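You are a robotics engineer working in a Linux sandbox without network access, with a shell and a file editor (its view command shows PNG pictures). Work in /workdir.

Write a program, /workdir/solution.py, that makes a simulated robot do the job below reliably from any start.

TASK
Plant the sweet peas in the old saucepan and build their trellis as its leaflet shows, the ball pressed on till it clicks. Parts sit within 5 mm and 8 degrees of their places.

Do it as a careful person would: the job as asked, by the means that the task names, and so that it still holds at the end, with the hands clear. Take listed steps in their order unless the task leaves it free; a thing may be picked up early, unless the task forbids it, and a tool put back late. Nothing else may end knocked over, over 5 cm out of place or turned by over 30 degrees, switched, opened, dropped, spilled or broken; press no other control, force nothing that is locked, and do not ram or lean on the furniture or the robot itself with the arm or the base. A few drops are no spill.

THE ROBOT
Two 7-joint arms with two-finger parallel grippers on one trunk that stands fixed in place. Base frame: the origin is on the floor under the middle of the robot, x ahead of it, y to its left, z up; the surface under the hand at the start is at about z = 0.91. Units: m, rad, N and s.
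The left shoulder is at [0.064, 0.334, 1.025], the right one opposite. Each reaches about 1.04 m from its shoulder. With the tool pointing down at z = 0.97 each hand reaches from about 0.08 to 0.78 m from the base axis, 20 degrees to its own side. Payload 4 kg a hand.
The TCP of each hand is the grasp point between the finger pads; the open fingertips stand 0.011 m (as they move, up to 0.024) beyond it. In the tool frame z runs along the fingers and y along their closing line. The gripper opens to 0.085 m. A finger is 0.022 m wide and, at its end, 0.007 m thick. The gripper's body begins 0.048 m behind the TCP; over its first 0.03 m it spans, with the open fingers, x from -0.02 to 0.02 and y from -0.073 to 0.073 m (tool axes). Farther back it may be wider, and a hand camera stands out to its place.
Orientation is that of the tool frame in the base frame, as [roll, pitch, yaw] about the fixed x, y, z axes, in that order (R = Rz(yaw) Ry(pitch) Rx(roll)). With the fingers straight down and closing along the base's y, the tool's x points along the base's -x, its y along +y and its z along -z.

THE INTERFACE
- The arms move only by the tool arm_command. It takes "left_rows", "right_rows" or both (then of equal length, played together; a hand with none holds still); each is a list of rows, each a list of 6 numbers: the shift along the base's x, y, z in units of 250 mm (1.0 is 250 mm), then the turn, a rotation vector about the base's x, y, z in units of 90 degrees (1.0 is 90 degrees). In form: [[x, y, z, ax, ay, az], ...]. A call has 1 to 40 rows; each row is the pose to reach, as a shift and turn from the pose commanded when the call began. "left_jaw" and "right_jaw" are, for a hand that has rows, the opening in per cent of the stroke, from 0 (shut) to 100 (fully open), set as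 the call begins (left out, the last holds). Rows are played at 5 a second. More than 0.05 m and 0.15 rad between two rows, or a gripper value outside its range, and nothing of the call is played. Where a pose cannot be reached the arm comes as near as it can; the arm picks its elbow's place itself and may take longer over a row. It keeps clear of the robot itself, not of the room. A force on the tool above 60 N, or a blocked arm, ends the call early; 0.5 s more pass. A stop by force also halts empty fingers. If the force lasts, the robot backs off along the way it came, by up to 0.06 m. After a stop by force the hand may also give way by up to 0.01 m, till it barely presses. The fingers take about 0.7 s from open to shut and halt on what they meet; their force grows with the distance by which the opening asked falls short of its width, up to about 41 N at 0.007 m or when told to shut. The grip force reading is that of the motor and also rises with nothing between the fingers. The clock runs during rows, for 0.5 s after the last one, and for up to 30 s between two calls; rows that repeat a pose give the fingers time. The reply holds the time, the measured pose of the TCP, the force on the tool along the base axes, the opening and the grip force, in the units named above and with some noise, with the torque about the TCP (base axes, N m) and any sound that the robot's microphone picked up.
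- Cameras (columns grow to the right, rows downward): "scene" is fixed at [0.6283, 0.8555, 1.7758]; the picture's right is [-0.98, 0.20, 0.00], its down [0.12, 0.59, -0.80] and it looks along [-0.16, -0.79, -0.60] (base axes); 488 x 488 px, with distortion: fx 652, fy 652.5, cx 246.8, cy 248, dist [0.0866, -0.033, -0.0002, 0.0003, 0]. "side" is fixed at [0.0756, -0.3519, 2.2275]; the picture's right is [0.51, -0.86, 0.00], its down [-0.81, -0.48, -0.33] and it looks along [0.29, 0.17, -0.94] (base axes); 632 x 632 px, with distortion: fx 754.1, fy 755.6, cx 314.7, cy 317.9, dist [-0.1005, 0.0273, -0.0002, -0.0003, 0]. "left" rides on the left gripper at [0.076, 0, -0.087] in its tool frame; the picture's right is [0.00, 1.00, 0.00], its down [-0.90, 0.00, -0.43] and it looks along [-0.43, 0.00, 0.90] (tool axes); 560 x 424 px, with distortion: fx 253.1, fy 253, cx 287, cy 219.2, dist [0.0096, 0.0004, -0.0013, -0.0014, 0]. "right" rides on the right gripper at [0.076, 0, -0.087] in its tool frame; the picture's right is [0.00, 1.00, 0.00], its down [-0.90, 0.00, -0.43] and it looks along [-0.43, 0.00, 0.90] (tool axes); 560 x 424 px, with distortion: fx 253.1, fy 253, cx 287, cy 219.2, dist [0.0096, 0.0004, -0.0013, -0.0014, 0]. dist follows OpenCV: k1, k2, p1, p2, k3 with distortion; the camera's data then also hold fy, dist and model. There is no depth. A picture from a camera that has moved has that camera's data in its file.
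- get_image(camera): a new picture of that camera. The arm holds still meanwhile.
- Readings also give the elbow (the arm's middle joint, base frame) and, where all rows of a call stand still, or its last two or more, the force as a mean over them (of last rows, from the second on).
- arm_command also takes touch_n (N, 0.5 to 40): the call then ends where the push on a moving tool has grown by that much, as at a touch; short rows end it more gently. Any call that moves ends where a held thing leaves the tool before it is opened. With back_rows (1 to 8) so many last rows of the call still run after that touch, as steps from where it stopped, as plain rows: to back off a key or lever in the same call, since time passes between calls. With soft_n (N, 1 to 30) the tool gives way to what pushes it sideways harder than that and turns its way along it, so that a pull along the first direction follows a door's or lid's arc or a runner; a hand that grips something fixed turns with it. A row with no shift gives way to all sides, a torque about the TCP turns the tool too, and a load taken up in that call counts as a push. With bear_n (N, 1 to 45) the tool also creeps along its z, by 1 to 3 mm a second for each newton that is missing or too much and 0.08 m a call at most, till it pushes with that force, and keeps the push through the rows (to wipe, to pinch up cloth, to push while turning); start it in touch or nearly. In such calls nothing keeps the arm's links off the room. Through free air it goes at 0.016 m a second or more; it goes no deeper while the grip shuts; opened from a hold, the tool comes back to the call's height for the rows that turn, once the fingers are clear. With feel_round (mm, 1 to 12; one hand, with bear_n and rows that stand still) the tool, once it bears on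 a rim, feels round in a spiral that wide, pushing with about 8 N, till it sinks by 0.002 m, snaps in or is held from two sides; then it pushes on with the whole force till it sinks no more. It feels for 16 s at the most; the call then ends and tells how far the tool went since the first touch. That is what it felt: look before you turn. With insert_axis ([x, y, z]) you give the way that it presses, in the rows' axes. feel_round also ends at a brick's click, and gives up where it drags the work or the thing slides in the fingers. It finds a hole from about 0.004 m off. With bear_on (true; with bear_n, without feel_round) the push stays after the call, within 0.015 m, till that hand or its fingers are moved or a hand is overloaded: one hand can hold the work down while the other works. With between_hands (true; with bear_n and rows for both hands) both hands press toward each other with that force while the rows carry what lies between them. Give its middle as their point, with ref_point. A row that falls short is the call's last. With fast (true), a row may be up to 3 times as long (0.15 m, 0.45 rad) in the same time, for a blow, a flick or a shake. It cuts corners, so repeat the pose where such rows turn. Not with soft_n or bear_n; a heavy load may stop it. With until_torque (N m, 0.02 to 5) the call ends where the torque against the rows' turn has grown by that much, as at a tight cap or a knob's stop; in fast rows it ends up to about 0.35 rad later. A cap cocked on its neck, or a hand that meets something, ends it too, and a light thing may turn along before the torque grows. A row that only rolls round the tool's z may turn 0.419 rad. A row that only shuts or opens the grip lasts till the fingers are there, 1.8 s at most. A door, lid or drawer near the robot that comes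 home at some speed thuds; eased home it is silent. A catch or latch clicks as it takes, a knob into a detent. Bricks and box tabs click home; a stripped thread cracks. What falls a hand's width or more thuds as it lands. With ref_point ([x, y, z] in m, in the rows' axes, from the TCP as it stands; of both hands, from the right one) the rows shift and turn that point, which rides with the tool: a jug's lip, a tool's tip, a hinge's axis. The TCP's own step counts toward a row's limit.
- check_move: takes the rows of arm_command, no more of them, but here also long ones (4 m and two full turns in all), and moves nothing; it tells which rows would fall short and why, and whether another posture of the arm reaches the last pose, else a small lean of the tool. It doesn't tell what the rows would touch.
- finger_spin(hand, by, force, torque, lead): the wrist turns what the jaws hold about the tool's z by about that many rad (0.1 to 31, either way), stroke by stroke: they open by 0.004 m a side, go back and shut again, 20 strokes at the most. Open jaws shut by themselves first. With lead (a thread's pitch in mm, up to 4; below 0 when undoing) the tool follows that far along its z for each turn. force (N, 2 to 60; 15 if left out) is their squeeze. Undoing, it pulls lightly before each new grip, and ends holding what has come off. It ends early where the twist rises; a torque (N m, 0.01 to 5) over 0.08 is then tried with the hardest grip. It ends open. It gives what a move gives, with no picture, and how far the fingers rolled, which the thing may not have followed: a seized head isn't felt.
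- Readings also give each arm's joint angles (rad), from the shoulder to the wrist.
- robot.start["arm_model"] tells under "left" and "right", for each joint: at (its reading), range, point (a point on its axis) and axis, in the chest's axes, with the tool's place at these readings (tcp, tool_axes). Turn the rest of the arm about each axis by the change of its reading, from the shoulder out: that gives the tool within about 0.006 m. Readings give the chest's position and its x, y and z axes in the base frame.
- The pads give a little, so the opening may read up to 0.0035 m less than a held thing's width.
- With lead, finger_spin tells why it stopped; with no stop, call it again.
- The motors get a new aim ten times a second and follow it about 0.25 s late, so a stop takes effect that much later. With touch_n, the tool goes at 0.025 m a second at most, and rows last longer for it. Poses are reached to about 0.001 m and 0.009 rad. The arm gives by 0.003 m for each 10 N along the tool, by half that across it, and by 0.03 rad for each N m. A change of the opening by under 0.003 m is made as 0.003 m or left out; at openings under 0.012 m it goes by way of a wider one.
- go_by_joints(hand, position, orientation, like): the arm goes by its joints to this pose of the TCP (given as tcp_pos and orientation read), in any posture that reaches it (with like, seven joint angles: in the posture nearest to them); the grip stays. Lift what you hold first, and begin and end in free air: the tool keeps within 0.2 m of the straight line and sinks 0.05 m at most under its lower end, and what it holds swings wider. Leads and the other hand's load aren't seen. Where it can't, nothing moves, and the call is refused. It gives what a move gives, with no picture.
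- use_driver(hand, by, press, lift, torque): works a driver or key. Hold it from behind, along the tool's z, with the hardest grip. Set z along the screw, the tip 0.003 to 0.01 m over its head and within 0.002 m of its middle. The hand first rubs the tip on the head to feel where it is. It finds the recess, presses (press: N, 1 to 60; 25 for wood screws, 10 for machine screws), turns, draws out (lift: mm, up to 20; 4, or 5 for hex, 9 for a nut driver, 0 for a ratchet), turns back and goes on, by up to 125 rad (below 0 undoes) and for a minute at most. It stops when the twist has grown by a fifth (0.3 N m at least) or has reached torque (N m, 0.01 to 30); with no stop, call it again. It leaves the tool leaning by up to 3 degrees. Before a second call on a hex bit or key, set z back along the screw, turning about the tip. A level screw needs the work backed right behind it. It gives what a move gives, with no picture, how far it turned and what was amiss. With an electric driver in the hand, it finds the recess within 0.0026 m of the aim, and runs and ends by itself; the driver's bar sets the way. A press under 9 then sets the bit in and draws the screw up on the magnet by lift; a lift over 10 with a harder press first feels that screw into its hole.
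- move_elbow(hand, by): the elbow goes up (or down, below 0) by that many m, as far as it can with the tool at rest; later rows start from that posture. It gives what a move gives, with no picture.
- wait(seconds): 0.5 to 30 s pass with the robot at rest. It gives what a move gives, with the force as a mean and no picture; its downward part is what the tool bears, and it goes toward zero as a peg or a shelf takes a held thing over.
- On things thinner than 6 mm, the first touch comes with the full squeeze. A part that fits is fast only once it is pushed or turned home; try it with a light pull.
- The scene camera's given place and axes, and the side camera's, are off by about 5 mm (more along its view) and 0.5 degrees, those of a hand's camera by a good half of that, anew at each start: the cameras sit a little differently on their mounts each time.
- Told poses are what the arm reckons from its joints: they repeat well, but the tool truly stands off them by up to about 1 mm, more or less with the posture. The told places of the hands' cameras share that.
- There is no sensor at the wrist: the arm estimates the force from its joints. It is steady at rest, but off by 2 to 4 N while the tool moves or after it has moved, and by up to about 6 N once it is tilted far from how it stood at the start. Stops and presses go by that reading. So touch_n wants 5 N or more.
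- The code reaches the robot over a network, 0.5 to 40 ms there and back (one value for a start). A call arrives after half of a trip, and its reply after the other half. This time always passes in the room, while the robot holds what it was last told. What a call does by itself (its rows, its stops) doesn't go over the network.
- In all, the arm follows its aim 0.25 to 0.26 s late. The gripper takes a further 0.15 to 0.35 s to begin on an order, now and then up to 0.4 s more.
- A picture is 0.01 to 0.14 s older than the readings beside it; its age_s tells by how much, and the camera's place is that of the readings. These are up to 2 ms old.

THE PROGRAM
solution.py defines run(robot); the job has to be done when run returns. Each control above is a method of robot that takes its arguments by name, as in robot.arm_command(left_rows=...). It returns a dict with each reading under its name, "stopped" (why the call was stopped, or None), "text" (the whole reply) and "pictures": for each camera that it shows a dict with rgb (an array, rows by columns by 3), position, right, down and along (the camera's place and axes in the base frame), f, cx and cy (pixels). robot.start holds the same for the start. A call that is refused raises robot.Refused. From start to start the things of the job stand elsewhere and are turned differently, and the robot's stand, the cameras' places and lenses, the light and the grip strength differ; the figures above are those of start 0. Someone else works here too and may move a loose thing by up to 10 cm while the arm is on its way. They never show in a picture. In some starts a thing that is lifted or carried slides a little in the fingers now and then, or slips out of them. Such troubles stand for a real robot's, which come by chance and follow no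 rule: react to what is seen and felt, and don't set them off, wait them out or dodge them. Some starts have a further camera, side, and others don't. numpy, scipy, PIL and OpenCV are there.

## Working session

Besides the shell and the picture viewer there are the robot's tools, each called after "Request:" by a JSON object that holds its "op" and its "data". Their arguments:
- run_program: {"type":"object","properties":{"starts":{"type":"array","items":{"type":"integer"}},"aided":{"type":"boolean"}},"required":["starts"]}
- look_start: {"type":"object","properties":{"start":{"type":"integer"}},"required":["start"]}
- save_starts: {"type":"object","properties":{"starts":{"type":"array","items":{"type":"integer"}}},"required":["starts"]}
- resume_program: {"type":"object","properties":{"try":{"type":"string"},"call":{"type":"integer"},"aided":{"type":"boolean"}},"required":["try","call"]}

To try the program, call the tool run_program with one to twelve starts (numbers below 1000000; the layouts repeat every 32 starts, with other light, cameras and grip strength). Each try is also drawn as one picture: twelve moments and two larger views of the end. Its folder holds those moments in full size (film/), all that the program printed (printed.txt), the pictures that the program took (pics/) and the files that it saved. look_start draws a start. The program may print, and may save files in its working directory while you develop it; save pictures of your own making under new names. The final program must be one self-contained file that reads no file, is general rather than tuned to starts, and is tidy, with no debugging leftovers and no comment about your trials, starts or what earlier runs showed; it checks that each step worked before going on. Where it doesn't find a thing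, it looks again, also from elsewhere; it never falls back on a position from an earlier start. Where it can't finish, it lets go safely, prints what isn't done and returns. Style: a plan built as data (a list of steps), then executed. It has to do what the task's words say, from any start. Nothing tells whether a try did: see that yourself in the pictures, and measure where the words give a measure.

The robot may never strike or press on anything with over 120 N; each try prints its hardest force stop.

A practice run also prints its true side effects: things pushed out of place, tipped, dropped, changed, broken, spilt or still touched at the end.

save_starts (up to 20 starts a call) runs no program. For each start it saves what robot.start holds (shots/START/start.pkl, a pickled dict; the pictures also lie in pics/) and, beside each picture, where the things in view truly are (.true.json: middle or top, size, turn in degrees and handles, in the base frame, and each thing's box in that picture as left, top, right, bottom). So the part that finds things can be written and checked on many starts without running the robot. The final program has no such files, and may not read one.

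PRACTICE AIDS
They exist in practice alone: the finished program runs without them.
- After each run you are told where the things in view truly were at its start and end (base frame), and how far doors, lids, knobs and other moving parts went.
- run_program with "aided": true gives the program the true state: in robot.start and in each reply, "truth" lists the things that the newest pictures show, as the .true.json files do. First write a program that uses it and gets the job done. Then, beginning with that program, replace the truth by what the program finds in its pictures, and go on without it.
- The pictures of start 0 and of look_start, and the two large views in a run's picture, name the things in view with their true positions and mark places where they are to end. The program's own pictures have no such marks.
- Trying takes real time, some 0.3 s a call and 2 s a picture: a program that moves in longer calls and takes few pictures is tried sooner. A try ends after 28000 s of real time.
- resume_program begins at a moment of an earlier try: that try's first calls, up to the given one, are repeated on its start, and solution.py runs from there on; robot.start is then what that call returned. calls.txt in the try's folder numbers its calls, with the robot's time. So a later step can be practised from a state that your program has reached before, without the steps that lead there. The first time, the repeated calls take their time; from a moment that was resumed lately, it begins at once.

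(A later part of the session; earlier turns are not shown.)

```bash
cd /workdir; grep -n "turned in the fingers" runs/053_start416/log.txt; awk '/turned in the fingers/{f=1} f{print; n++} n>70{exit}' runs/053_start416/log.txt | cut -c1-220
```

```text
148:Step 'stand the label in its slot': the label has turned in the fingers.
Step 'stand the label in its slot': the label has turned in the fingers.
  #199 t309 l arm jaw=100 p[0.3421 0.1647 1.0377] F[-2.1  4.7 -0.7] w0.0851 g0  
  fit 202_best_of_69: LABEL [0.3 1.1 -1.4|1.0 -0.0 1.5] 40/67,106/134
  fit 202_best_of_70: LABEL [0.5 -0.6 3.4|0.1 -0.0 1.6] 40/68,107/134
  fit 202_best_of_71: LABEL [0.2 1.4 0.3|1.0 0.1 1.8] 38/74,102/148
  fit 202_best_of_72: LABEL [0.2 2.0 -0.0|1.2 0.1 1.8] 38/78,100/158
  fit 202_best_of_73: LABEL [-0.1 4.2 1.2|2.2 0.2 1.7] 38/81,104/166
  fit 202_best_of_74: LABEL [0.1 3.0 3.8|2.4 0.4 0.6] 30/66,112/138
  fit 202_best_of_75: LABEL [0.1 3.3 4.2|2.0 0.6 1.0] 31/67,110/135
  fit 202_best_of_76: LABEL [-0.0 4.4 3.4|3.1 0.5 0.2] 28/65,112/136
  fit 202_best_of_77: LABEL [-3.2 0.0 -0.0|-0.2 0.1 0.0] 22/69,70/134
  fit 202_best_of_78: LABEL [-1.6 -4.5 -0.5|-1.4 -0.0 0.2] 23/69,65/130
  fit 202_best_of_79: LABEL [-1.4 -0.7 -0.6|0.5 0.1 0.3] 23/68,71/133
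  fit 202_best_of_80: LABEL [-0.3 -1.5 -1.2|0.7 0.0 2.8] 23/68,102/134
  fit 202_best_of_81: LABEL [-0.5 -0.1 -0.1|0.8 0.3 0.4] 24/67,106/134
  fit 202_best_of_82: LABEL [0.3 -0.4 -0.7|1.0 -0.1 -2.2] 40/68,103/134
  fit 202_best_of_83: LABEL [1.5 -3.6 -3.0|-1.4 -1.4 -3.3] 39/69,68/132
  fit 202_best_of_84: LABEL [-1.4 4.1 -0.5|2.2 0.2 -1.4] 41/69,62/139
  fit 202_best_of_85: LABEL [-2.1 3.1 -1.4|2.2 0.3 -0.5] 21/69,61/139
  fit 202_best_of_86: LABEL [-3.0 0.8 -2.2|1.1 -0.0 0.0] 21/70,62/137
  mates [-0.5 0.6 0.0|-0.0 -0.0 0.6]
  fit 202_measure_87: LABEL [0.2 -0.2 -0.4|0.7 0.0 1.0] 40/68,106/134; SMALL_MARKS [-0.4 0.5 0.1|-0.0 -0.0 0.3] 0/0,35/45
  grip #202 moved 2.9 mytilt 2 label: err[-0.1 2.8 1.0] true z[1.042, 1.139] tilt 6 yaw -85.0 (mine -83.3)
  fit 205_best_of_88: LABEL [0.3 0.1 0.1|1.7 -0.2 -0.1] 54/55,119/128
  fit 205_best_of_89: LABEL [0.5 -0.6 1.5|1.4 -0.2 -0.1] 54/54,120/131
  fit 205_best_of_90: LABEL [0.4 0.7 -0.4|1.7 -0.2 -0.1] 52/52,116/136
  fit 205_best_of_91: LABEL [0.4 1.0 -1.1|1.8 -0.2 -0.1] 49/50,114/136
  fit 205_best_of_92: LABEL [0.5 0.3 1.4|1.4 -0.2 -0.1] 50/50,113/136
  fit 205_best_of_93: LABEL [0.3 1.6 1.6|2.7 -0.1 -0.2] 53/54,120/129
  fit 205_best_of_94: LABEL [-0.0 2.1 1.6|2.4 0.2 -0.2] 34/43,118/128
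  fit 205_best_of_95: LABEL [0.2 1.8 2.0|2.0 0.0 -0.1] 44/47,120/129
  fit 205_best_of_96: LABEL [2.7 0.5 -2.7|0.6 0.0 0.0] 27/29,50/115
  fit 205_best_of_97: LABEL [-2.2 -5.3 -1.0|-0.9 2.6 2.8] 21/47,30/126
  fit 205_best_of_98: LABEL [0.0 -6.1 -4.9|-0.5 -0.1 4.5] 27/44,107/122
  fit 205_best_of_99: LABEL [-0.0 -1.8 -1.7|0.7 -0.1 2.5] 45/47,114/128
  fit 205_best_of_100: LABEL [-0.2 -0.1 -0.1|0.8 0.1 -0.3] 49/54,119/128
  fit 205_best_of_101: LABEL [0.1 -1.1 -1.4|1.3 0.2 -2.8] 54/54,118/128
  fit 205_best_of_102: LABEL [0.5 -2.9 -3.1|1.4 0.1 -5.3] 53/54,116/127
  fit 205_best_of_103: LABEL [-1.7 5.0 0.4|2.8 0.4 -0.4] 54/55,61/135
  fit 205_best_of_104: LABEL [3.0 -0.0 -0.4|1.5 -5.0 -0.1] 40/51,31/120
  fit 205_best_of_105: LABEL [3.5 0.1 -0.8|1.7 -4.3 -0.1] 36/51,21/118
  mates [0.1 -0.0 0.0|-0.0 0.0 0.1]
  fit 205_measure_106: LABEL [0.0 0.3 0.0|1.6 0.0 0.0] 54/55,120/129; SMALL_MARKS [-0.2 -0.0 0.0|-0.0 -0.0 -0.0] 0/0,9/17
  grip #205 moved 4.7 mytilt 3 label: err[0.2 0.6 0.2] true z[0.995, 1.091] tilt 5 yaw -86.0 (mine -84.5)
  fit 208_best_of_107: LABEL [-0.1 -1.5 -0.9|0.1 0.1 -0.2] 35/36,125/133
  fit 208_best_of_108: LABEL [-0.1 -1.9 -0.4|-0.0 0.0 -0.1] 35/36,128/141
  fit 208_best_of_109: LABEL [0.0 -3.1 0.6|-0.7 -0.0 -0.0] 33/35,124/146
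  fit 208_best_of_110: LABEL [-0.1 -2.5 0.1|-0.4 -0.0 -0.1] 33/34,121/143
  fit 208_best_of_111: LABEL [-0.1 -2.8 0.1|-0.5 -0.0 -0.1] 31/33,120/141
  fit 208_best_of_112: LABEL [0.1 1.4 0.8|-0.3 -0.0 0.3] 33/34,125/132
  fit 208_best_of_113: LABEL [0.0 4.1 3.4|1.5 0.2 0.4] 31/32,123/132
  fit 208_best_of_114: LABEL [-0.1 0.5 0.8|1.1 0.1 -0.1] 34/35,124/133
  fit 208_best_of_115: LABEL [2.7 -0.7 -2.0|0.0 -0.1 0.0] 16/27,55/115
  fit 208_best_of_116: LABEL [1.1 -10.9 1.0|-3.9 -0.0 0.7] 19/32,55/112
  fit 208_best_of_117: LABEL [0.1 -6.7 -4.8|-0.9 0.0 4.4] 26/34,115/124
  fit 208_best_of_118: LABEL [0.1 -2.6 -2.0|0.1 -0.0 2.4] 34/36,123/133
  fit 208_best_of_119: LABEL [-0.2 -0.6 -0.3|-0.0 0.0 -0.4] 36/37,127/133
  fit 208_best_of_120: LABEL [0.2 -1.9 -1.7|0.4 -0.1 -2.8] 35/36,122/133
  fit 208_best_of_121: LABEL [0.3 -4.0 -3.5|0.1 -0.1 -5.4] 39/40,119/129
  fit 208_best_of_122: LABEL [-1.6 4.6 -0.4|2.2 0.2 -0.2] 39/40,61/136
  fit 208_best_of_123: LABEL [-2.3 2.6 -2.3|1.3 0.1 -0.0] 37/40,63/139
  fit 208_best_of_124: LABEL [-2.8 2.7 -2.9|1.7 -0.0 -0.0] 32/40,63/139
  mates [0.2 0.2 -0.0|0.0 -0.0 -0.1]
  fit 208_measure_125: LABEL [0.1 -0.8 -0.5|0.1 -0.0 -0.1] 35/36,126/133; SMALL_MARKS [-0.1 -0.0 -0.0|0.0 -0.0 -0.0] 0/0,11/19
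  grip #208 moved 2.9 mytilt 0 label: err[0.5 -1.7 -1.4] true z[0.995, 1.09] tilt 1 yaw -86.0 (mine -85.2)
  fit 211_best_of_126: LABEL [-0.0 0.7 0.5|0.6 -0.0 -0.0] 44/45,126/133
  fit 211_best_of_127: LABEL [0.1 0.1 0.4|0.3 -0.1 0.2] 41/42,126/140
  fit 211_best_of_128: LABEL [-0.0 0.8 -0.4|0.6 -0.1 0.2] 40/42,122/143
  fit 211_best_of_129: LABEL [0.0 0.4 -1.2|0.3 -0.1 0.2] 39/42,120/144
  fit 211_best_of_130: LABEL [-0.0 0.8 -0.3|0.5 -0.0 0.2] 38/40,119/142
  fit 211_best_of_131: LABEL [-0.1 3.2 2.4|1.8 0.1 0.1] 43/44,125/133
```

```bash
cd /workdir; cat src/z_dev.py | head -140; cat tmp/show.py
```

```text
def angle(a, b):
    return np.degrees(np.arccos(np.clip(unit(a) @ unit(b), -1, 1)))


# ================================================================ DEV ONLY
import pickle, base64, traceback, time
np.set_printoptions(precision=4, suppress=True, linewidth=170)
DEV = {"n": 0, "truth": {}, "G": None, "k": 0}
RESUME = None
_print = print
def print(*a, **k):
    with open("log.txt", "a") as f: _print(*a, **k, file=f)
    if not str(a[0]).startswith((" ", "==", "choose", "wall", "depth", "check", "CRASH")): _print(*a, **k)
def mm(v): return "[" + " ".join(f"{1000*a:.1f}" for a in v[:3]) + ("|" + " ".join(f"{np.degrees(a):.1f}" for a in v[3:]) if len(v) > 3 else "") + "]"
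class Spy:
    def __init__(s, r): s.r = r; s.start = r.start; s.Refused = r.Refused; s.last = r.start
    def __getattr__(s, name):
        def f(**k):
            cpu = time.process_time() - DEV.get("cpu", 0); q0 = DEV["G"].mover.posture(k.get("hand", "left")) if DEV["G"] else 0
            try: out = getattr(s.r, name)(**k)
            except s.r.Refused as e:
                print("  REFUSED", DEV["n"], name, e, {a: np.round(b, 3).tolist() for a, b in k.items() if a in ("position", "orientation", "like")}, DEV["G"].mover.posture(k.get("hand", "left"))); raise
            DEV["n"] += 1; DEV["cpu"] = time.process_time() if "t" in out else DEV.get("cpu", 0); took = out.get("t", DEV.get("t", 0)) - DEV.get("t", 0) - cpu; DEV["t"] = out.get("t", DEV.get("t", 0))
            with open("moves.pkl", "ab") as fh: pickle.dump((DEV["n"], name, k, {a: b for a, b in out.items() if a not in ("pictures", "text", "arm_model")}), fh)
            if name == "get_image":
                if out.get("truth"):
                    tr = out["truth"]; DEV["truth"] = tr["things"] if isinstance(tr, dict) else tr
                return out
            h = k.get("hand") or ("left" if "left_rows" in k else "right")
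            extra = " ".join(f"{a.split('_')[-1 if a.endswith('jaw') else 0]}={b:.0f}" for a, b in k.items() if a.endswith("jaw") or a in ("touch_n", "bear_n", "feel_round", "soft_n"))
            note = ""
            if name == "go_by_joints":
                e = np.abs(np.array(out[h + "_joint angles"]) - k["like"]).max(); note = f"qerr {e:.2f}" if e > 0.2 else ""
                extra_t = took - 0.7 - 2.89 * np.abs(np.array(out[h + "_joint angles"]) - q0).max()
                if extra_t > 0.7: note += f" SLOW {extra_t:.1f} cpu {cpu:.1f}"
            low = out["text"].lower()
            snd = [l for l in out["text"].splitlines() if any(w in l.lower() for w in ("sound", "click", "thud", "felt", "heard"))]
            if extra or out["stopped"] or note or snd or np.abs(out[h + "_wrist_force"]).max() > 8:
                print(f"  #{DEV['n']} t{out['t']:.0f} {h[0]} {name[:3]} {extra} p{np.array(out[h+'_tcp_pos'])} F{np.round(out[h+'_wrist_force'],1)} w{out[h+'_width']:.4f} g{out[h+'_grip_force']:.0f}", (out["stopped"] or "").split(";")[0].replace("the force on the tool changed by as much as was asked", "TOUCH"), note, *snd)
            return out
        return f
def draw(view, items, sc=3):
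    im = (255 * (np.clip(view.image, 0, 255) / 255) ** 0.6).astype(np.uint8)[:, :, ::-1].copy(); im[view.free < 0.5] //= 2
    im = cv2.resize(im, None, fx=sc, fy=sc, interpolation=cv2.INTER_CUBIC); allp = []
    for shape, frame in items:
        pts, nr, col = outline(shape, frame, view, view.frame)
        if not len(pts): continue
        uv = view.project(place(frame, pts))[0]; f, c = edges(view, uv, nr, col, 2.5 * shape.rough // 0.5 * 0.5); allp.append(uv)
        for p, ff, cc in zip(uv, f, c):
            cv2.circle(im, tuple(np.round(((p + 0.5) * sc - 0.5) * 16).astype(int)), 10, (0, 255, 0) if cc > 0.5 and abs(ff) < 1.2 * shape.rough else (0, 0, 255), -1, cv2.LINE_AA, 4)
    if allp:
        a = np.vstack(allp); lo = np.maximum((a.min(0) - 30) * sc, 0).astype(int); hi = ((a.max(0) + 30) * sc).astype(int); im = im[lo[1]:hi[1], lo[0]:hi[0]]
    if view.frame[2, 1] > 0: im = cv2.rotate(im, cv2.ROTATE_180)
    return im
SHAPES = {k: v for k, v in list(globals().items()) if isinstance(v, Shape)}
def shape_name(s): return next((k for k, v in SHAPES.items() if v is s), "?")
_fit = fit
def fit(guesses, views, *a, **k):
    before = [(shape_name(g.shape), g.frame, g.doubt, g.pivot) for g in guesses]
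    out = _fit(guesses, views, *a, **k)
    who = traceback.extract_stack()[-2].name
    if who == "measure" and not a:
        if guesses: print("  mates", "; ".join(mm(difference(f, g.frame)) for (n, f, _, _), g in zip(before, guesses)))
        return out
    if (who == "find_at" or not who.startswith(("find", "take_best")) or (who == "find_turn" and 0)) and not (who == "confirm" and len(views) > 3):
        tag = f"{DEV['n']:03d}_{who}_{DEV['k']}"; DEV["k"] += 1
        if len(views) < 5: print(f"  fit {tag}:", "; ".join(f"{n} {mm(difference(f, g.frame))} " + ",".join(f"{m:.0f}/{c}" for m, c in zip(g.match, g.count)) for (n, f, _, _), g in zip(before, guesses)))
        pickle.dump({"before": before, "after": [g.frame for g in guesses], "views": [(v.number, v.hand, v.frame, np.packbits(v.free > 0.5)) for v in views],
                     "things": [(t.name, shape_name(t.shape), t.frame) for t in DEV["G"].room.things]}, open(f"fit_{tag}.pkl", "wb"))
    return out
_view = Mover.view
def view(s, hand):
    v = _view(s, hand); DEV["pic"] = DEV.get("pic", 0) + 1; v.number = DEV["pic"]; return v
Mover.view = view
KEY = {"saucepan": "saucepan", "rack": "rack", "cane": "beaded", "label": "label", "blue": "blue", "white": "white", "dome": "dome", "ball": "ball", "seedling": "seedling"}
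def versus(t):
    c = [x for x in DEV["truth"] if KEY[t.name.split()[0]] in x["name"]]
    if not c or t.frame is None: return f"{t.name}: -"
    pts = place(t.frame, t.shape.cloud); mid = (pts.min(0) + pts.max(0)) / 2
    x = min(c, key=lambda x: np.linalg.norm(np.array(x["centre"]) - mid))
    return f"{t.name}: err{mm(np.r_[mid[:2] - x['centre'][:2], pts[:, 2].min() - x['foot_top_z'][0]])} true z{x['foot_top_z']} tilt {x['tilt']} yaw {x['yaw']} (mine {heading(t.frame[:3, 0]) - 90:.1f})"
def state(G):
    return {"things": [(t.frame, t.placed, shape_name(t.looks)) for t in G.room.things], "slots": [next((k for k, x in enumerate(RACK_SLOTS) if x is t.slot), None) for t in G.room.things], "held": G.held and (G.room.things.index(G.held.part), G.held.hand, G.held.in_tool, G.held.width, next((k for k, x in enumerate(RACK_SLOTS) if x is G.held.slot), None)), "mounts": G.mover.mounts, "room": (G.room.floor, G.room.wall, G.room.back), "n": DEV["n"]}
def wrap(cls, name, after):
    old = getattr(cls, name)
    def new(s, *a, **k):
        out = old(s, *a, **k); after(s, a, out); return out
    setattr(cls, name, new)
def saved(G, label):
    pickle.dump(state(G), open(f"state_{DEV['n']}.pkl", "wb")); print(f"== {label} done at call {DEV['n']} t {G.mover.readings['t']:.0f} cpu {time.process_time():.0f}")
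def after_survey(s, a, out):
    print("wall", s.room.wall, "back", s.room.back, "mounts", {h: mm(difference(np.eye(4), m)) for h, m in s.mover.mounts.items()})
    if DEV["truth"]:
        for t in s.room.things: print("  ", versus(t))
    saved(DEV["G"], "survey")
wrap(Eyes, "survey", after_survey)
def after_choose(s, a, out):
    tz = out[3].tool[:3, :3]; print(f"choose {out[0].name} {out[2]} aside {out[1]} leeway {s.room.leeway} w {out[3].width} tilt {angle(tz[:, 2], -Z):.0f} az {heading(tz[:, 2]):.0f} above {int(tz[2, 0] > 0)} at {out[0].frame[:3, 3]}")
wrap(Gardener, "choose", after_choose)
def after_put(s, a, out):
    if DEV["truth"]: print("  ", out, versus(a[1]))
    saved(s, a[1].name)
def after_measure(s, a, out):
    h = s.held; t = Thing(h.part.name, h.part.shape, 0, [], frame=s.mover.tool(h.hand) @ out[0])
    if DEV["truth"]: print(f"  grip #{DEV['n']} moved {1000 * np.linalg.norm(place(out[0], t.shape.sparse) - place(h.in_tool, t.shape.sparse), axis=1).max():.1f} mytilt {angle(t.frame[:3, 2], Z):.0f}", versus(t))
wrap(Gardener, "measure", after_measure)
wrap(Gardener, "check", after_put)
def dump(tag):
    G = DEV["G"]; st = state(G); st["readings"] = {k: v for k, v in G.mover.readings.items() if k not in ("pictures", "truth")}
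    st["start"] = {k: v for k, v in G.mover.robot.start.items() if k not in ("pictures", "truth")}; st["loads"] = G.mover.loads; st["path"] = DEV.get("path"); st["leeway"] = G.room.leeway; st["extra"] = {k: v for k, v in vars(G).items() if isinstance(v, (float, np.ndarray))}
    pickle.dump(st, open(f"dump_{tag}.pkl", "wb"))
def after_path(s, a, out):
    DEV["path"] = a
    if out is None: print("  no path", a[0], DEV["n"]); dump(f"path{DEV['n']}")
wrap(Mover, "path", after_path)
_init = Gardener.__init__
def init(s, robot):
    _init(s, robot); DEV["G"] = s
    if RESUME:
        st = pickle.loads(base64.b64decode(RESUME)); DEV["n"] = st["n"]; s.mover.mounts = st["mounts"]; s.room.floor, s.room.wall, s.room.back = st["room"]
        for t, (f, p, l) in zip(s.room.things, st["things"]): t.frame, t.placed, t.looks = f, p, SHAPES[l]
        for t, k in zip(s.room.things, st["slots"]): t.slot = None if k is None else RACK_SLOTS[k]
        if st["held"]: s.held = Held(s.room.things[st["held"][0]], *st["held"][1:4], None if st["held"][4] is None else RACK_SLOTS[st["held"][4]], False); s.mover.take_load(s.held.hand, load_spheres(s.held.part.shape, s.held.in_tool))
        s.steps = s.steps[sum(t.placed for t in s.room.things):]; s.eyes.survey = lambda: None
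        if "left_tcp_pos" not in robot.start or "arm_model" not in robot.start: print("resume keys", list(robot.start))
Gardener.__init__ = init
_run = run
def run(robot):
    try: _run(Spy(robot))
    except Exception as e: print("CRASH", repr(e), [f"{f.name}:{f.lineno}" for f in traceback.extract_tb(e.__traceback__)]); dump("crash")
"""show.py RUN TAGGLOB... : overlays of saved fits"""
import glob,pickle,sys
from dev import *
import sol
from types import SimpleNamespace as NS
def pic_file(run,n,h):
    l=[f for f in sorted(glob.glob(f'{run}/pics/*.png')) if '/000_' not in f]
    if '005_' in run: n=[1,2,6,8,10,12,14,17,20,22,25,28,32].index(n)+1
    assert h in l[n-1],(n,h,l[n-1])
    return [l[n-1]]
def load_fit(f,run=None):
    d=pickle.load(open(f,'rb')); run=run or f.rsplit('/',1)[0]; V=[]
    if not glob.glob(run+'/pics'): run=run.rsplit('/',1)[0]
    for n,h,frame,free in d['views']:
        v=View(cam.load(pic_file(run,n,h)[0]),h,np.eye(4),np.array([[0,0,-5,0.01,0]])); v.frame=frame; v.free=np.unpackbits(free).reshape(v.free.shape).astype(np.float32); v.number=n; V.append(v)
    d['views']=V; d['shapes']=[getattr(sol,b[0],None) for b in d['before']]
    d['known']=[NS(name=n,shape=getattr(sol,s),frame=fr) for n,s,fr in d['things'] if fr is not None and not any(np.allclose(fr,b[1]) for b in d['before'])]
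    for v in V: v.heed(d['known'])
    return d
def fitpic(v,items,size=620):
    im=draw(v,items,3,True); k=size/max(im.shape[:2]); im=cv2.resize(im,None,fx=k,fy=k,interpolation=cv2.INTER_AREA if k<1 else cv2.INTER_CUBIC)
    if v.frame[2,1]<0: im=cv2.rotate(im,cv2.ROTATE_180)
    cv2.putText(im,f'{v.number}{v.hand[0]}',(5,18),0,0.6,(0,255,255),2); return im
if __name__=='__main__':
    run=glob.glob(f'/workdir/runs/{sys.argv[1]}*')[0]; ims=[]
    for t in sys.argv[2:]:
        for f in sorted(glob.glob(f'{run}/**/fit_{t}*.pkl',recursive=True)):
            d=load_fit(f); ims+=[fitpic(v,list(zip(d['shapes'],d['after'])),460) for v in d['views']]
    mont.mont(ims,4 if len(ims)>3 else len(ims))
```

```bash
cd /workdir; grep -v "  fit \|  mates" runs/053_start416/log.txt | awk '/turned in the fingers/{f=1} f{print; n++} /== label done/{if(f&&m++>0)exit}' | cut -c1-190 | head -50; echo ------; grep -v "  fit \|  mates" runs/053_start289/log.txt | awk '/turned in the fingers/{f=1} f{print; n++} /== label done/{if(f)exit}' | cut -c1-190 | head -40
```

```text
Step 'stand the label in its slot': the label has turned in the fingers.
  #199 t309 l arm jaw=100 p[0.3421 0.1647 1.0377] F[-2.1  4.7 -0.7] w0.0851 g0  
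  grip #202 moved 2.9 mytilt 2 label: err[-0.1 2.8 1.0] true z[1.042, 1.139] tilt 6 yaw -85.0 (mine -83.3)
  grip #205 moved 4.7 mytilt 3 label: err[0.2 0.6 0.2] true z[0.995, 1.091] tilt 5 yaw -86.0 (mine -84.5)
  grip #208 moved 2.9 mytilt 0 label: err[0.5 -1.7 -1.4] true z[0.995, 1.09] tilt 1 yaw -86.0 (mine -85.2)
  grip #211 moved 1.2 mytilt 1 label: err[-0.0 -1.7 -0.5] true z[0.997, 1.093] tilt 1 yaw -86.0 (mine -84.6)
  #213 t320 r arm touch=6 p[ 0.4395 -0.1127  1.0812] F[ 0.8  0.2 -0.3] w0.0049 g16 stopped in row 8 (right hand): TOUCH 
  #214 t322 r arm touch=6 p[ 0.4397 -0.1129  1.0814] F[0.7 0.4 0.4] w0.0052 g16 stopped in row 4 (right hand): TOUCH 
  grip #216 moved 1.1 mytilt 1 label: err[-0.1 -2.4 -1.3] true z[0.985, 1.08] tilt 1 yaw -86.0 (mine -84.8)
  grip #220 moved 2.1 mytilt 1 label: err[0.0 -2.5 -1.4] true z[0.996, 1.091] tilt 1 yaw -92.0 (mine -89.0)
Step 'stand the label in its slot': the saucepan needed another look.
Step 'stand the label in its slot': the label cannot be put there as it is held.
  #235 t374 r arm touch=6 p[ 0.3315 -0.0753  0.9448] F[ 3.5 -0.4  0.1] w0.0049 g15  
  #237 t376 r arm jaw=14 p[ 0.3314 -0.0754  0.9454] F[ 3.7  1.1 -0.2] w0.0121 g0  
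  #238 t378 r arm touch=8 p[ 0.3295 -0.1004  0.9831] F[1.2 2.3 0.7] w0.0121 g0  
   False label: err[-0.3 0.4 0.3] true z[0.91, 0.926] tilt 90 yaw 85.0 (mine 80.1)
== label done at call 252 t 402 cpu 155
choose label left aside False leeway 0 w 0.0044 tilt 75 az 90 above 0 at [0.3459 0.0202 0.9184]
  #253 t408 l arm jaw=22 p[0.2856 0.0492 1.0171] F[0.3 1.  0.6] w0.0180 g0  
  #270 t437 l arm touch=8 p[ 0.3305 -0.0732  0.9408] F[-2.2 -0.9  0.9] w0.0180 g0  
  #271 t438 l arm jaw=0 p[ 0.3304 -0.0732  0.9409] F[ 0.  -1.2  0.5] w0.0049 g32  
  #272 t440 l arm  p[ 0.3298 -0.0731  0.9784] F[-1.9 -0.7  0.7] w0.0000 g28 stopped in row 6 (left hand): the held thing left the tool 
The label has slipped out of the fingers.
  #274 t442 l arm jaw=14 p[ 0.33   -0.073   0.9796] F[-1.6 -0.5  0.5] w0.0121 g0  
  #275 t442 l arm touch=8 p[ 0.33   -0.073   0.9795] F[-1.5 -0.5  0.5] w0.0121 g0  
   False label: err[0.6 1.1 0.0] true z[0.91, 0.926] tilt 90 yaw 79.0 (mine -99.8)
== label done at call 295 t 481 cpu 164
------
Step 'stand the label in its slot': the label has turned in the fingers.
  #174 t268 l arm jaw=100 p[0.3298 0.3001 1.2402] F[-0.2  0.3  1. ] w0.0851 g0  
  grip #181 moved 4.1 mytilt 2 label: err[0.4 -1.6 -0.9] true z[1.043, 1.138] tilt 0 yaw -91.0 (mine -92.2)
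  grip #184 moved 2.5 mytilt 2 label: err[-0.4 -0.4 -1.1] true z[0.996, 1.091] tilt 3 yaw -90.0 (mine -91.6)
  grip #187 moved 0.6 mytilt 0 label: err[-0.2 0.3 -0.9] true z[0.996, 1.091] tilt 1 yaw -90.0 (mine -91.5)
  #189 t286 r arm touch=6 p[ 0.4456 -0.1636  1.0771] F[1.7 3.7 0.8] w0.0052 g18 stopped in row 10 (right hand): TOUCH 
  #190 t288 r arm touch=6 p[ 0.4453 -0.163   1.0767] F[ 2.1  2.4 -0.9] w0.0052 g18 stopped in row 4 (right hand): TOUCH 
  grip #192 moved 0.7 mytilt 0 label: err[-0.4 0.3 0.4] true z[0.982, 1.078] tilt 2 yaw -90.0 (mine -91.5)
  grip #196 moved 1.7 mytilt 1 label: err[0.3 -0.3 -0.6] true z[0.995, 1.091] tilt 2 yaw -95.0 (mine -92.3)
  #198 t294 r arm touch=6 p[ 0.4461 -0.1642  1.0771] F[ 2.3 -0.3 -0.6] w0.0052 g18 stopped in row 9 (right hand): TOUCH 
  #199 t295 r arm touch=6 p[ 0.4465 -0.164   1.0774] F[2.9 1.8 0.7] w0.0052 g18 stopped in row 3 (right hand): TOUCH 
  grip #201 moved 2.4 mytilt 1 label: err[-0.5 -0.1 -0.0] true z[0.983, 1.078] tilt 1 yaw -95.0 (mine -92.2)
  grip #205 moved 1.8 mytilt 1 label: err[-0.0 -1.3 -1.1] true z[0.996, 1.092] tilt 1 yaw -85.0 (mine -88.0)
  grip #208 moved 2.7 mytilt 2 label: err[0.3 0.6 -0.5] true z[0.996, 1.092] tilt 2 yaw -88.0 (mine -90.7)
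  grip #211 moved 0.9 mytilt 0 label: err[0.5 -0.7 -2.0] true z[0.996, 1.091] tilt 0 yaw -89.0 (mine -90.8)
  #213 t304 r arm touch=6 p[ 0.4446 -0.1647  1.0784] F[2.2 1.1 1.4] w0.0052 g18 stopped in row 10 (right hand): TOUCH 
  #214 t306 r arm touch=6 p[ 0.4452 -0.1642  1.0784] F[ 3.5  2.9 -1. ] w0.0052 g18 stopped in row 4 (right hand): TOUCH 
  grip #216 moved 1.5 mytilt 0 label: err[-0.5 0.5 0.4] true z[0.983, 1.079] tilt 1 yaw -90.0 (mine -91.5)
  grip #220 moved 3.1 mytilt 0 label: err[0.0 -0.7 -1.5] true z[0.997, 1.092] tilt 0 yaw -105.0 (mine -106.3)
Step 'stand the label in its slot': the saucepan is not found again.
  #236 t329 l arm jaw=100 p[0.5121 0.0822 1.0243] F[-0.8 -0.6 -1.6] w0.0851 g0  
  grip #239 moved 5.5 mytilt 3 label: err[-0.0 1.6 0.5] true z[1.047, 1.142] tilt 0 yaw -90.0 (mine -91.8)
  grip #242 moved 4.7 mytilt 3 label: err[-0.1 3.7 3.2] true z[0.994, 1.09] tilt 3 yaw -89.0 (mine -91.0)
  grip #245 moved 3.7 mytilt 3 label: err[-0.5 4.6 5.3] true z[0.992, 1.089] tilt 6 yaw -90.0 (mine -91.1)
  #247 t338 r arm touch=6 p[ 0.4452 -0.1615  1.0767] F[2.3 0.8 0.5] w0.0052 g18 stopped in row 4 (right hand): TOUCH 
  #248 t339 r arm touch=6 p[ 0.4452 -0.1615  1.0767] F[ 2.5  0.9 -0.1] w0.0052 g18 stopped in row 5 (right hand): TOUCH 
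  grip #250 moved 0.8 mytilt 1 label: err[0.0 5.3 4.7] true z[0.984, 1.08] tilt 8 yaw -91.0 (mine -91.7)
  grip #254 moved 3.6 mytilt 1 label: err[-0.1 2.9 4.0] true z[0.99, 1.087] tilt 8 yaw -96.0 (mine -93.9)
  #256 t344 r arm touch=6 p[ 0.4467 -0.1603  1.0769] F[2.  2.3 0.6] w0.0052 g18 stopped in row 5 (right hand): TOUCH 
  #257 t345 r arm touch=6 p[ 0.4469 -0.1603  1.0769] F[1.3 2.5 0.7] w0.0052 g18 stopped in row 4 (right hand): TOUCH 
  grip #259 moved 0.7 mytilt 0 label: err[-0.4 2.8 3.7] true z[0.983, 1.08] tilt 7 yaw -94.0 (mine -92.4)
  grip #263 moved 8.3 mytilt 3 label: err[-0.1 -2.1 -0.9] true z[0.992, 1.088] tilt 7 yaw -84.0 (mine -88.1)
Step 'stand the label in its slot': the label has slid in the fingers.
  #268 t354 l arm jaw=100 p[0.4449 0.2478 1.0697] F[-0.9 -1.4 -2.4] w0.0851 g0  
  grip #272 moved 2.1 mytilt 1 label: err[-0.1 -2.9 -2.2] true z[1.046, 1.142] tilt 4 yaw -88.0 (mine -90.7)
  grip #275 moved 3.8 mytilt 1 label: err[0.3 -0.4 -0.1] true z[0.998, 1.094] tilt 4 yaw -88.0 (mine -90.7)
  grip #278 moved 1.4 mytilt 1 label: err[-0.3 -0.5 1.2] true z[0.995, 1.091] tilt 2 yaw -88.0 (mine -90.5)
  grip #281 moved 1.0 mytilt 1 label: err[-0.7 -0.1 0.6] true z[0.995, 1.09] tilt 2 yaw -88.0 (mine -90.5)
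  #283 t368 r arm touch=6 p[ 0.4443 -0.1643  1.0725] F[1.3 1.4 0.2] w0.0052 g18  
  #284 t370 r arm touch=6 p[ 0.4446 -0.1645  1.0445] F[0.9 2.2 2.9] w0.0052 g17  
```

```bash
cd /workdir; cat src/b_shapes.py; grep -v "  fit \|  mates" runs/053_start289/log.txt | grep -n "saucepan:" | head -3; grep "mates" runs/053_start289/log.txt | sed -n 14,40p | paste -sd' ' | cut -c1-1500
```

```text
# ---------------------------------------------------------------- shapes

def lathe(profile, foot=(0, 0, 0)):
    """Corners of an upright round body with this profile of (radius, height)."""
    return np.array([polar(r, a, z) for r, z in profile for a in range(0, 360, 12)]) + foot


def block(low, high):
    return np.array(list(product(*zip(low, high))), float)


def tube(path, radius):
    """Convex pieces of a round bar along a path."""
    path = np.array(path)
    tangents = unit(np.gradient(path, axis=0))
    side = unit(np.cross(tangents[0], tangents[len(path) // 2]))
    rings = [p + radius * turns(t, np.arange(16) * np.pi / 8) @ side for p, t in zip(path, tangents)]
    return [np.vstack(pair) for pair in zip(rings, rings[1:])]


def thin_out(points, cell):
    return points[np.unique(np.floor(points / cell).astype(int), axis=0, return_index=True)[1]]


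class Shape:
    """A rigid body as convex pieces, each (colour, corners); a colour of None is not looked for."""

    def __init__(self, pieces, rough=1.0):
        self.pieces = [piece for piece in pieces if piece[0]]
        self.rough = rough
        skins = [(colour, self.skin(corners), corners.mean(0)) for colour, corners in pieces]
        self.cloud = thin_out(np.vstack([skin for _, skin, _ in skins]), 0.0025)
        self.sparse = thin_out(self.cloud, 0.009)
        self.tree = cKDTree(self.cloud)
        self.low, self.high = self.cloud.min(0), self.cloud.max(0)
        self.middle = (self.low + self.high) / 2
        self.inner = {}
        for colour, skin, middle in skins:
            if colour:
                self.inner.setdefault(colour, []).append(middle + 0.7 * (skin - middle))

    def moves(self, before, after):
        """How far the shape moves between two poses, where it moves the most."""
        return np.linalg.norm(place(after, self.sparse) - place(before, self.sparse), axis=1).max()

    @staticmethod
    def skin(corners):
        triangles = corners[ConvexHull(corners, qhull_options="QJ").simplices]
        areas = np.linalg.norm(np.cross(*(triangles[:, 1:] - triangles[:, :1]).transpose(1, 0, 2)), axis=1)
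        random = np.random.default_rng(0)
        chosen = random.choice(len(triangles), int(areas.sum() / 6e-6) + 8, p=areas / areas.sum())
        return np.einsum("nk,nkd->nd", random.dirichlet([1, 1, 1], len(chosen)), triangles[chosen])


def pieces_of(placed):
    """The coloured pieces of several (shape, pose)."""
    return [(colour, place(frame, corners)) for shape, frame in placed for colour, corners in shape.pieces]


CIRCLE = 0.0645            # radius on which the canes stand
CANE_ANGLES = (0, 120, 240)
SOIL = 0.075               # heights in the pan, above the table
RIM = 0.105
HOLE_DEPTH, SLOT_DEPTH, FERRULE_DEPTH, SOCKET_DEPTH = 0.035, 0.035, 0.06, 0.016
CANE_LENGTH, LABEL_LENGTH = 0.29, 0.095
LOW_BEAD, HIGH_BEAD = 0.148, 0.224
PEG_FOOT, PEG_TOP = 0.063, 0.076
BALL_RADIUS, BALL_NECK = 0.015, 0.0245
HOLES = [polar(0.040, a, SOIL) for a in (60, 300, 180)]
FERRULES = [polar(CIRCLE, a, SOIL) for a in CANE_ANGLES]
SLOT = np.array([-0.0638, -0.036, SOIL])
RACK_SLOTS = [pose((0, y, 0.005)) for y in (0.075, 0.025, -0.025, -0.075)]


def pan_wall():
    def stave(a):
        return np.array([polar(r, b, z) for r in (0.086, 0.0915) for b in (a, a + 15) for z in (SOIL, RIM)])
    return [(None, stave(a)) for a in range(0, 360, 15)]


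def hoop(colour, sleeve):
    ring = tube([polar(CIRCLE, a, 0.008) for a in range(0, 361, 10)], 0.0035)
    sleeves = [lathe([(sleeve, 0), (sleeve, 0.016)], polar(CIRCLE, a)) for a in CANE_ANGLES]
    return Shape([(colour, piece) for piece in ring + sleeves])


def dome_leg(a, along):
    """A point on a leg of the dome, from the socket (0) to the hub (90)."""
    return polar(CIRCLE * np.cos(np.radians(along)), a, 0.023 + 0.034 * np.sin(np.radians(along)))


def dome():
    pieces = [lathe([(0.012, 0.050), (0.012, PEG_FOOT)]),
              lathe([(0.004, PEG_FOOT), (0.004, PEG_TOP - 0.002), (0.0025, PEG_TOP)])]
    for a in CANE_ANGLES:
        pieces.append(lathe([(0.009, 0), (0.009, 0.021), (0.004, 0.025)], polar(CIRCLE, a)))
        pieces += tube([dome_leg(a, along) for along in range(0, 91, 10)], 0.0035)
    return Shape([("green", piece) for piece in pieces])


HANDLE = np.vstack([block((-0.011, 0.088, 0.068), (0.011, 0.089, 0.082)),
                    block((-0.011, 0.221, 0.090), (0.011, 0.223, 0.104))])
PAN = Shape([(None, lathe([(0.080, 0), (0.0915, 0.015), (0.0915, SOIL)])), (None, HANDLE)] + pan_wall())
SMALL_MARKS = Shape([("brass", lathe([(0.0086, -0.0002), (0.0086, 0)], p)) for p in FERRULES]
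                    + [("black", block((-0.0028, -0.0084, -0.0002), (0.0028, 0.0084, 0)) + SLOT)])
ALL_MARKS = Shape(SMALL_MARKS.pieces + [("black", lathe([(0.0183, -0.0002), (0.0183, 0)], p)) for p in HOLES])
RACK = Shape([("wood", block((-0.04, -0.1, 0), (0.04, 0.1, 0.04)))], rough=3.0)
PLUG = lathe([(0.014, 0), (0.0165, 0.036)])
LEAVES = lathe([(0.014, 0.040), (0.019, 0.048), (0.018, 0.067), (0.010, 0.080)])
SEEDLING = Shape([(None, PLUG), ("green", LEAVES)], rough=5.0)
TOPPLED_SEEDLING = Shape([("brown", PLUG), ("green", LEAVES)], rough=4.0)
LABEL = Shape([("white", block((-0.0022, -0.008, 0), (0.0022, 0.008, LABEL_LENGTH)))])
CANE = Shape([("straw", lathe([(0.002, 0), (0.005, 0.008), (0.005, LOW_BEAD - 0.005)])),
              ("straw", lathe([(0.00375, LOW_BEAD), (0.00375, CANE_LENGTH - 0.008), (0.0012, CANE_LENGTH)])),
              ("green", lathe([(0.005, LOW_BEAD - 0.006), (0.011, LOW_BEAD - 0.002), (0.011, LOW_BEAD)])),
              ("green", lathe([(0.004, HIGH_BEAD - 0.007), (0.0066, HIGH_BEAD - 0.003), (0.004, HIGH_BEAD)]))])
BLUE_HOOP = hoop("blue", 0.0122)
WHITE_HOOP = hoop("white", 0.0095)
DOME = dome()
BALL = Shape([("yellow", lathe([(BALL_RADIUS * np.cos(a), BALL_NECK + BALL_RADIUS * np.sin(a))
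                                for a in np.radians(np.arange(-84, 85, 12))])),
              ("yellow", lathe([(0.009, 0), (0.009, 0.015)]))])

2:   saucepan: err[-0.7 0.3 -0.1] true z[0.91, 1.015] tilt 0 yaw -91.0 (mine -90.7)
  mates [0.1 -0.1 0.0|0.0 0.0 -0.2]   mates [0.2 -0.7 0.1|-0.0 0.0 0.2]   mates [0.1 0.4 -0.0|0.0 -0.0 0.1]   mates [-0.3 -0.3 0.0|-0.0 0.0 0.1]   mates [0.1 0.2 0.0|-0.0 0.0 -0.0]   mates [-0.1 -0.5 0.1|-0.0 0.0 0.1]   mates [-0.1 -0.2 0.0|-0.0 -0.0 -0.0]   mates [-0.0 -0.2 0.1|0.0 0.0 0.3]   mates [0.3 0.1 0.0|0.0 -0.0 -0.4]   mates [-0.4 -0.0 0.0|-0.0 -0.0 0.0]   mates [0.4 0.4 -0.0|-0.0 -0.0 -0.2]   mates [0.2 -0.2 0.0|-0.0 0.0 0.2]   mates [-0.5 -0.1 -0.0|0.0 -0.0 -0.3]   mates [-0.3 -0.0 0.1|-0.0 -0.0 -0.1]   mates [-0.6 -0.4 0.1|0.0 -0.0 0.5]   mates [0.0 -1.2 0.0|0.0 -0.0 0.4]   mates [0.1 0.9 -0.2|0.0 -0.0 -0.1]   mates [-0.1 0.1 -0.1|0.0 -0.0 0.0]   mates [0.2 -0.6 -0.1|-0.0 0.0 -0.1]   mates [-0.7 -1.2 -0.0|-0.0 0.0 0.3]   mates [-0.1 0.2 0.0|-0.0 -0.0 -0.0]   mates [0.3 1.0 -0.0|-0.0 0.0 0.1]   mates [-0.3 -0.8 -0.0|-0.0 -0.0 -0.4]   mates [-0.1 0.8 -0.1|-0.0 -0.0 0.1]   mates [0.1 0.1 -0.0|-0.0 0.0 -0.0]   mates [0.2 -0.3 -0.1|-0.0 0.0 -0.0]   mates [-0.4 -0.3 -0.0|-0.0 0.0 -0.0]
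```

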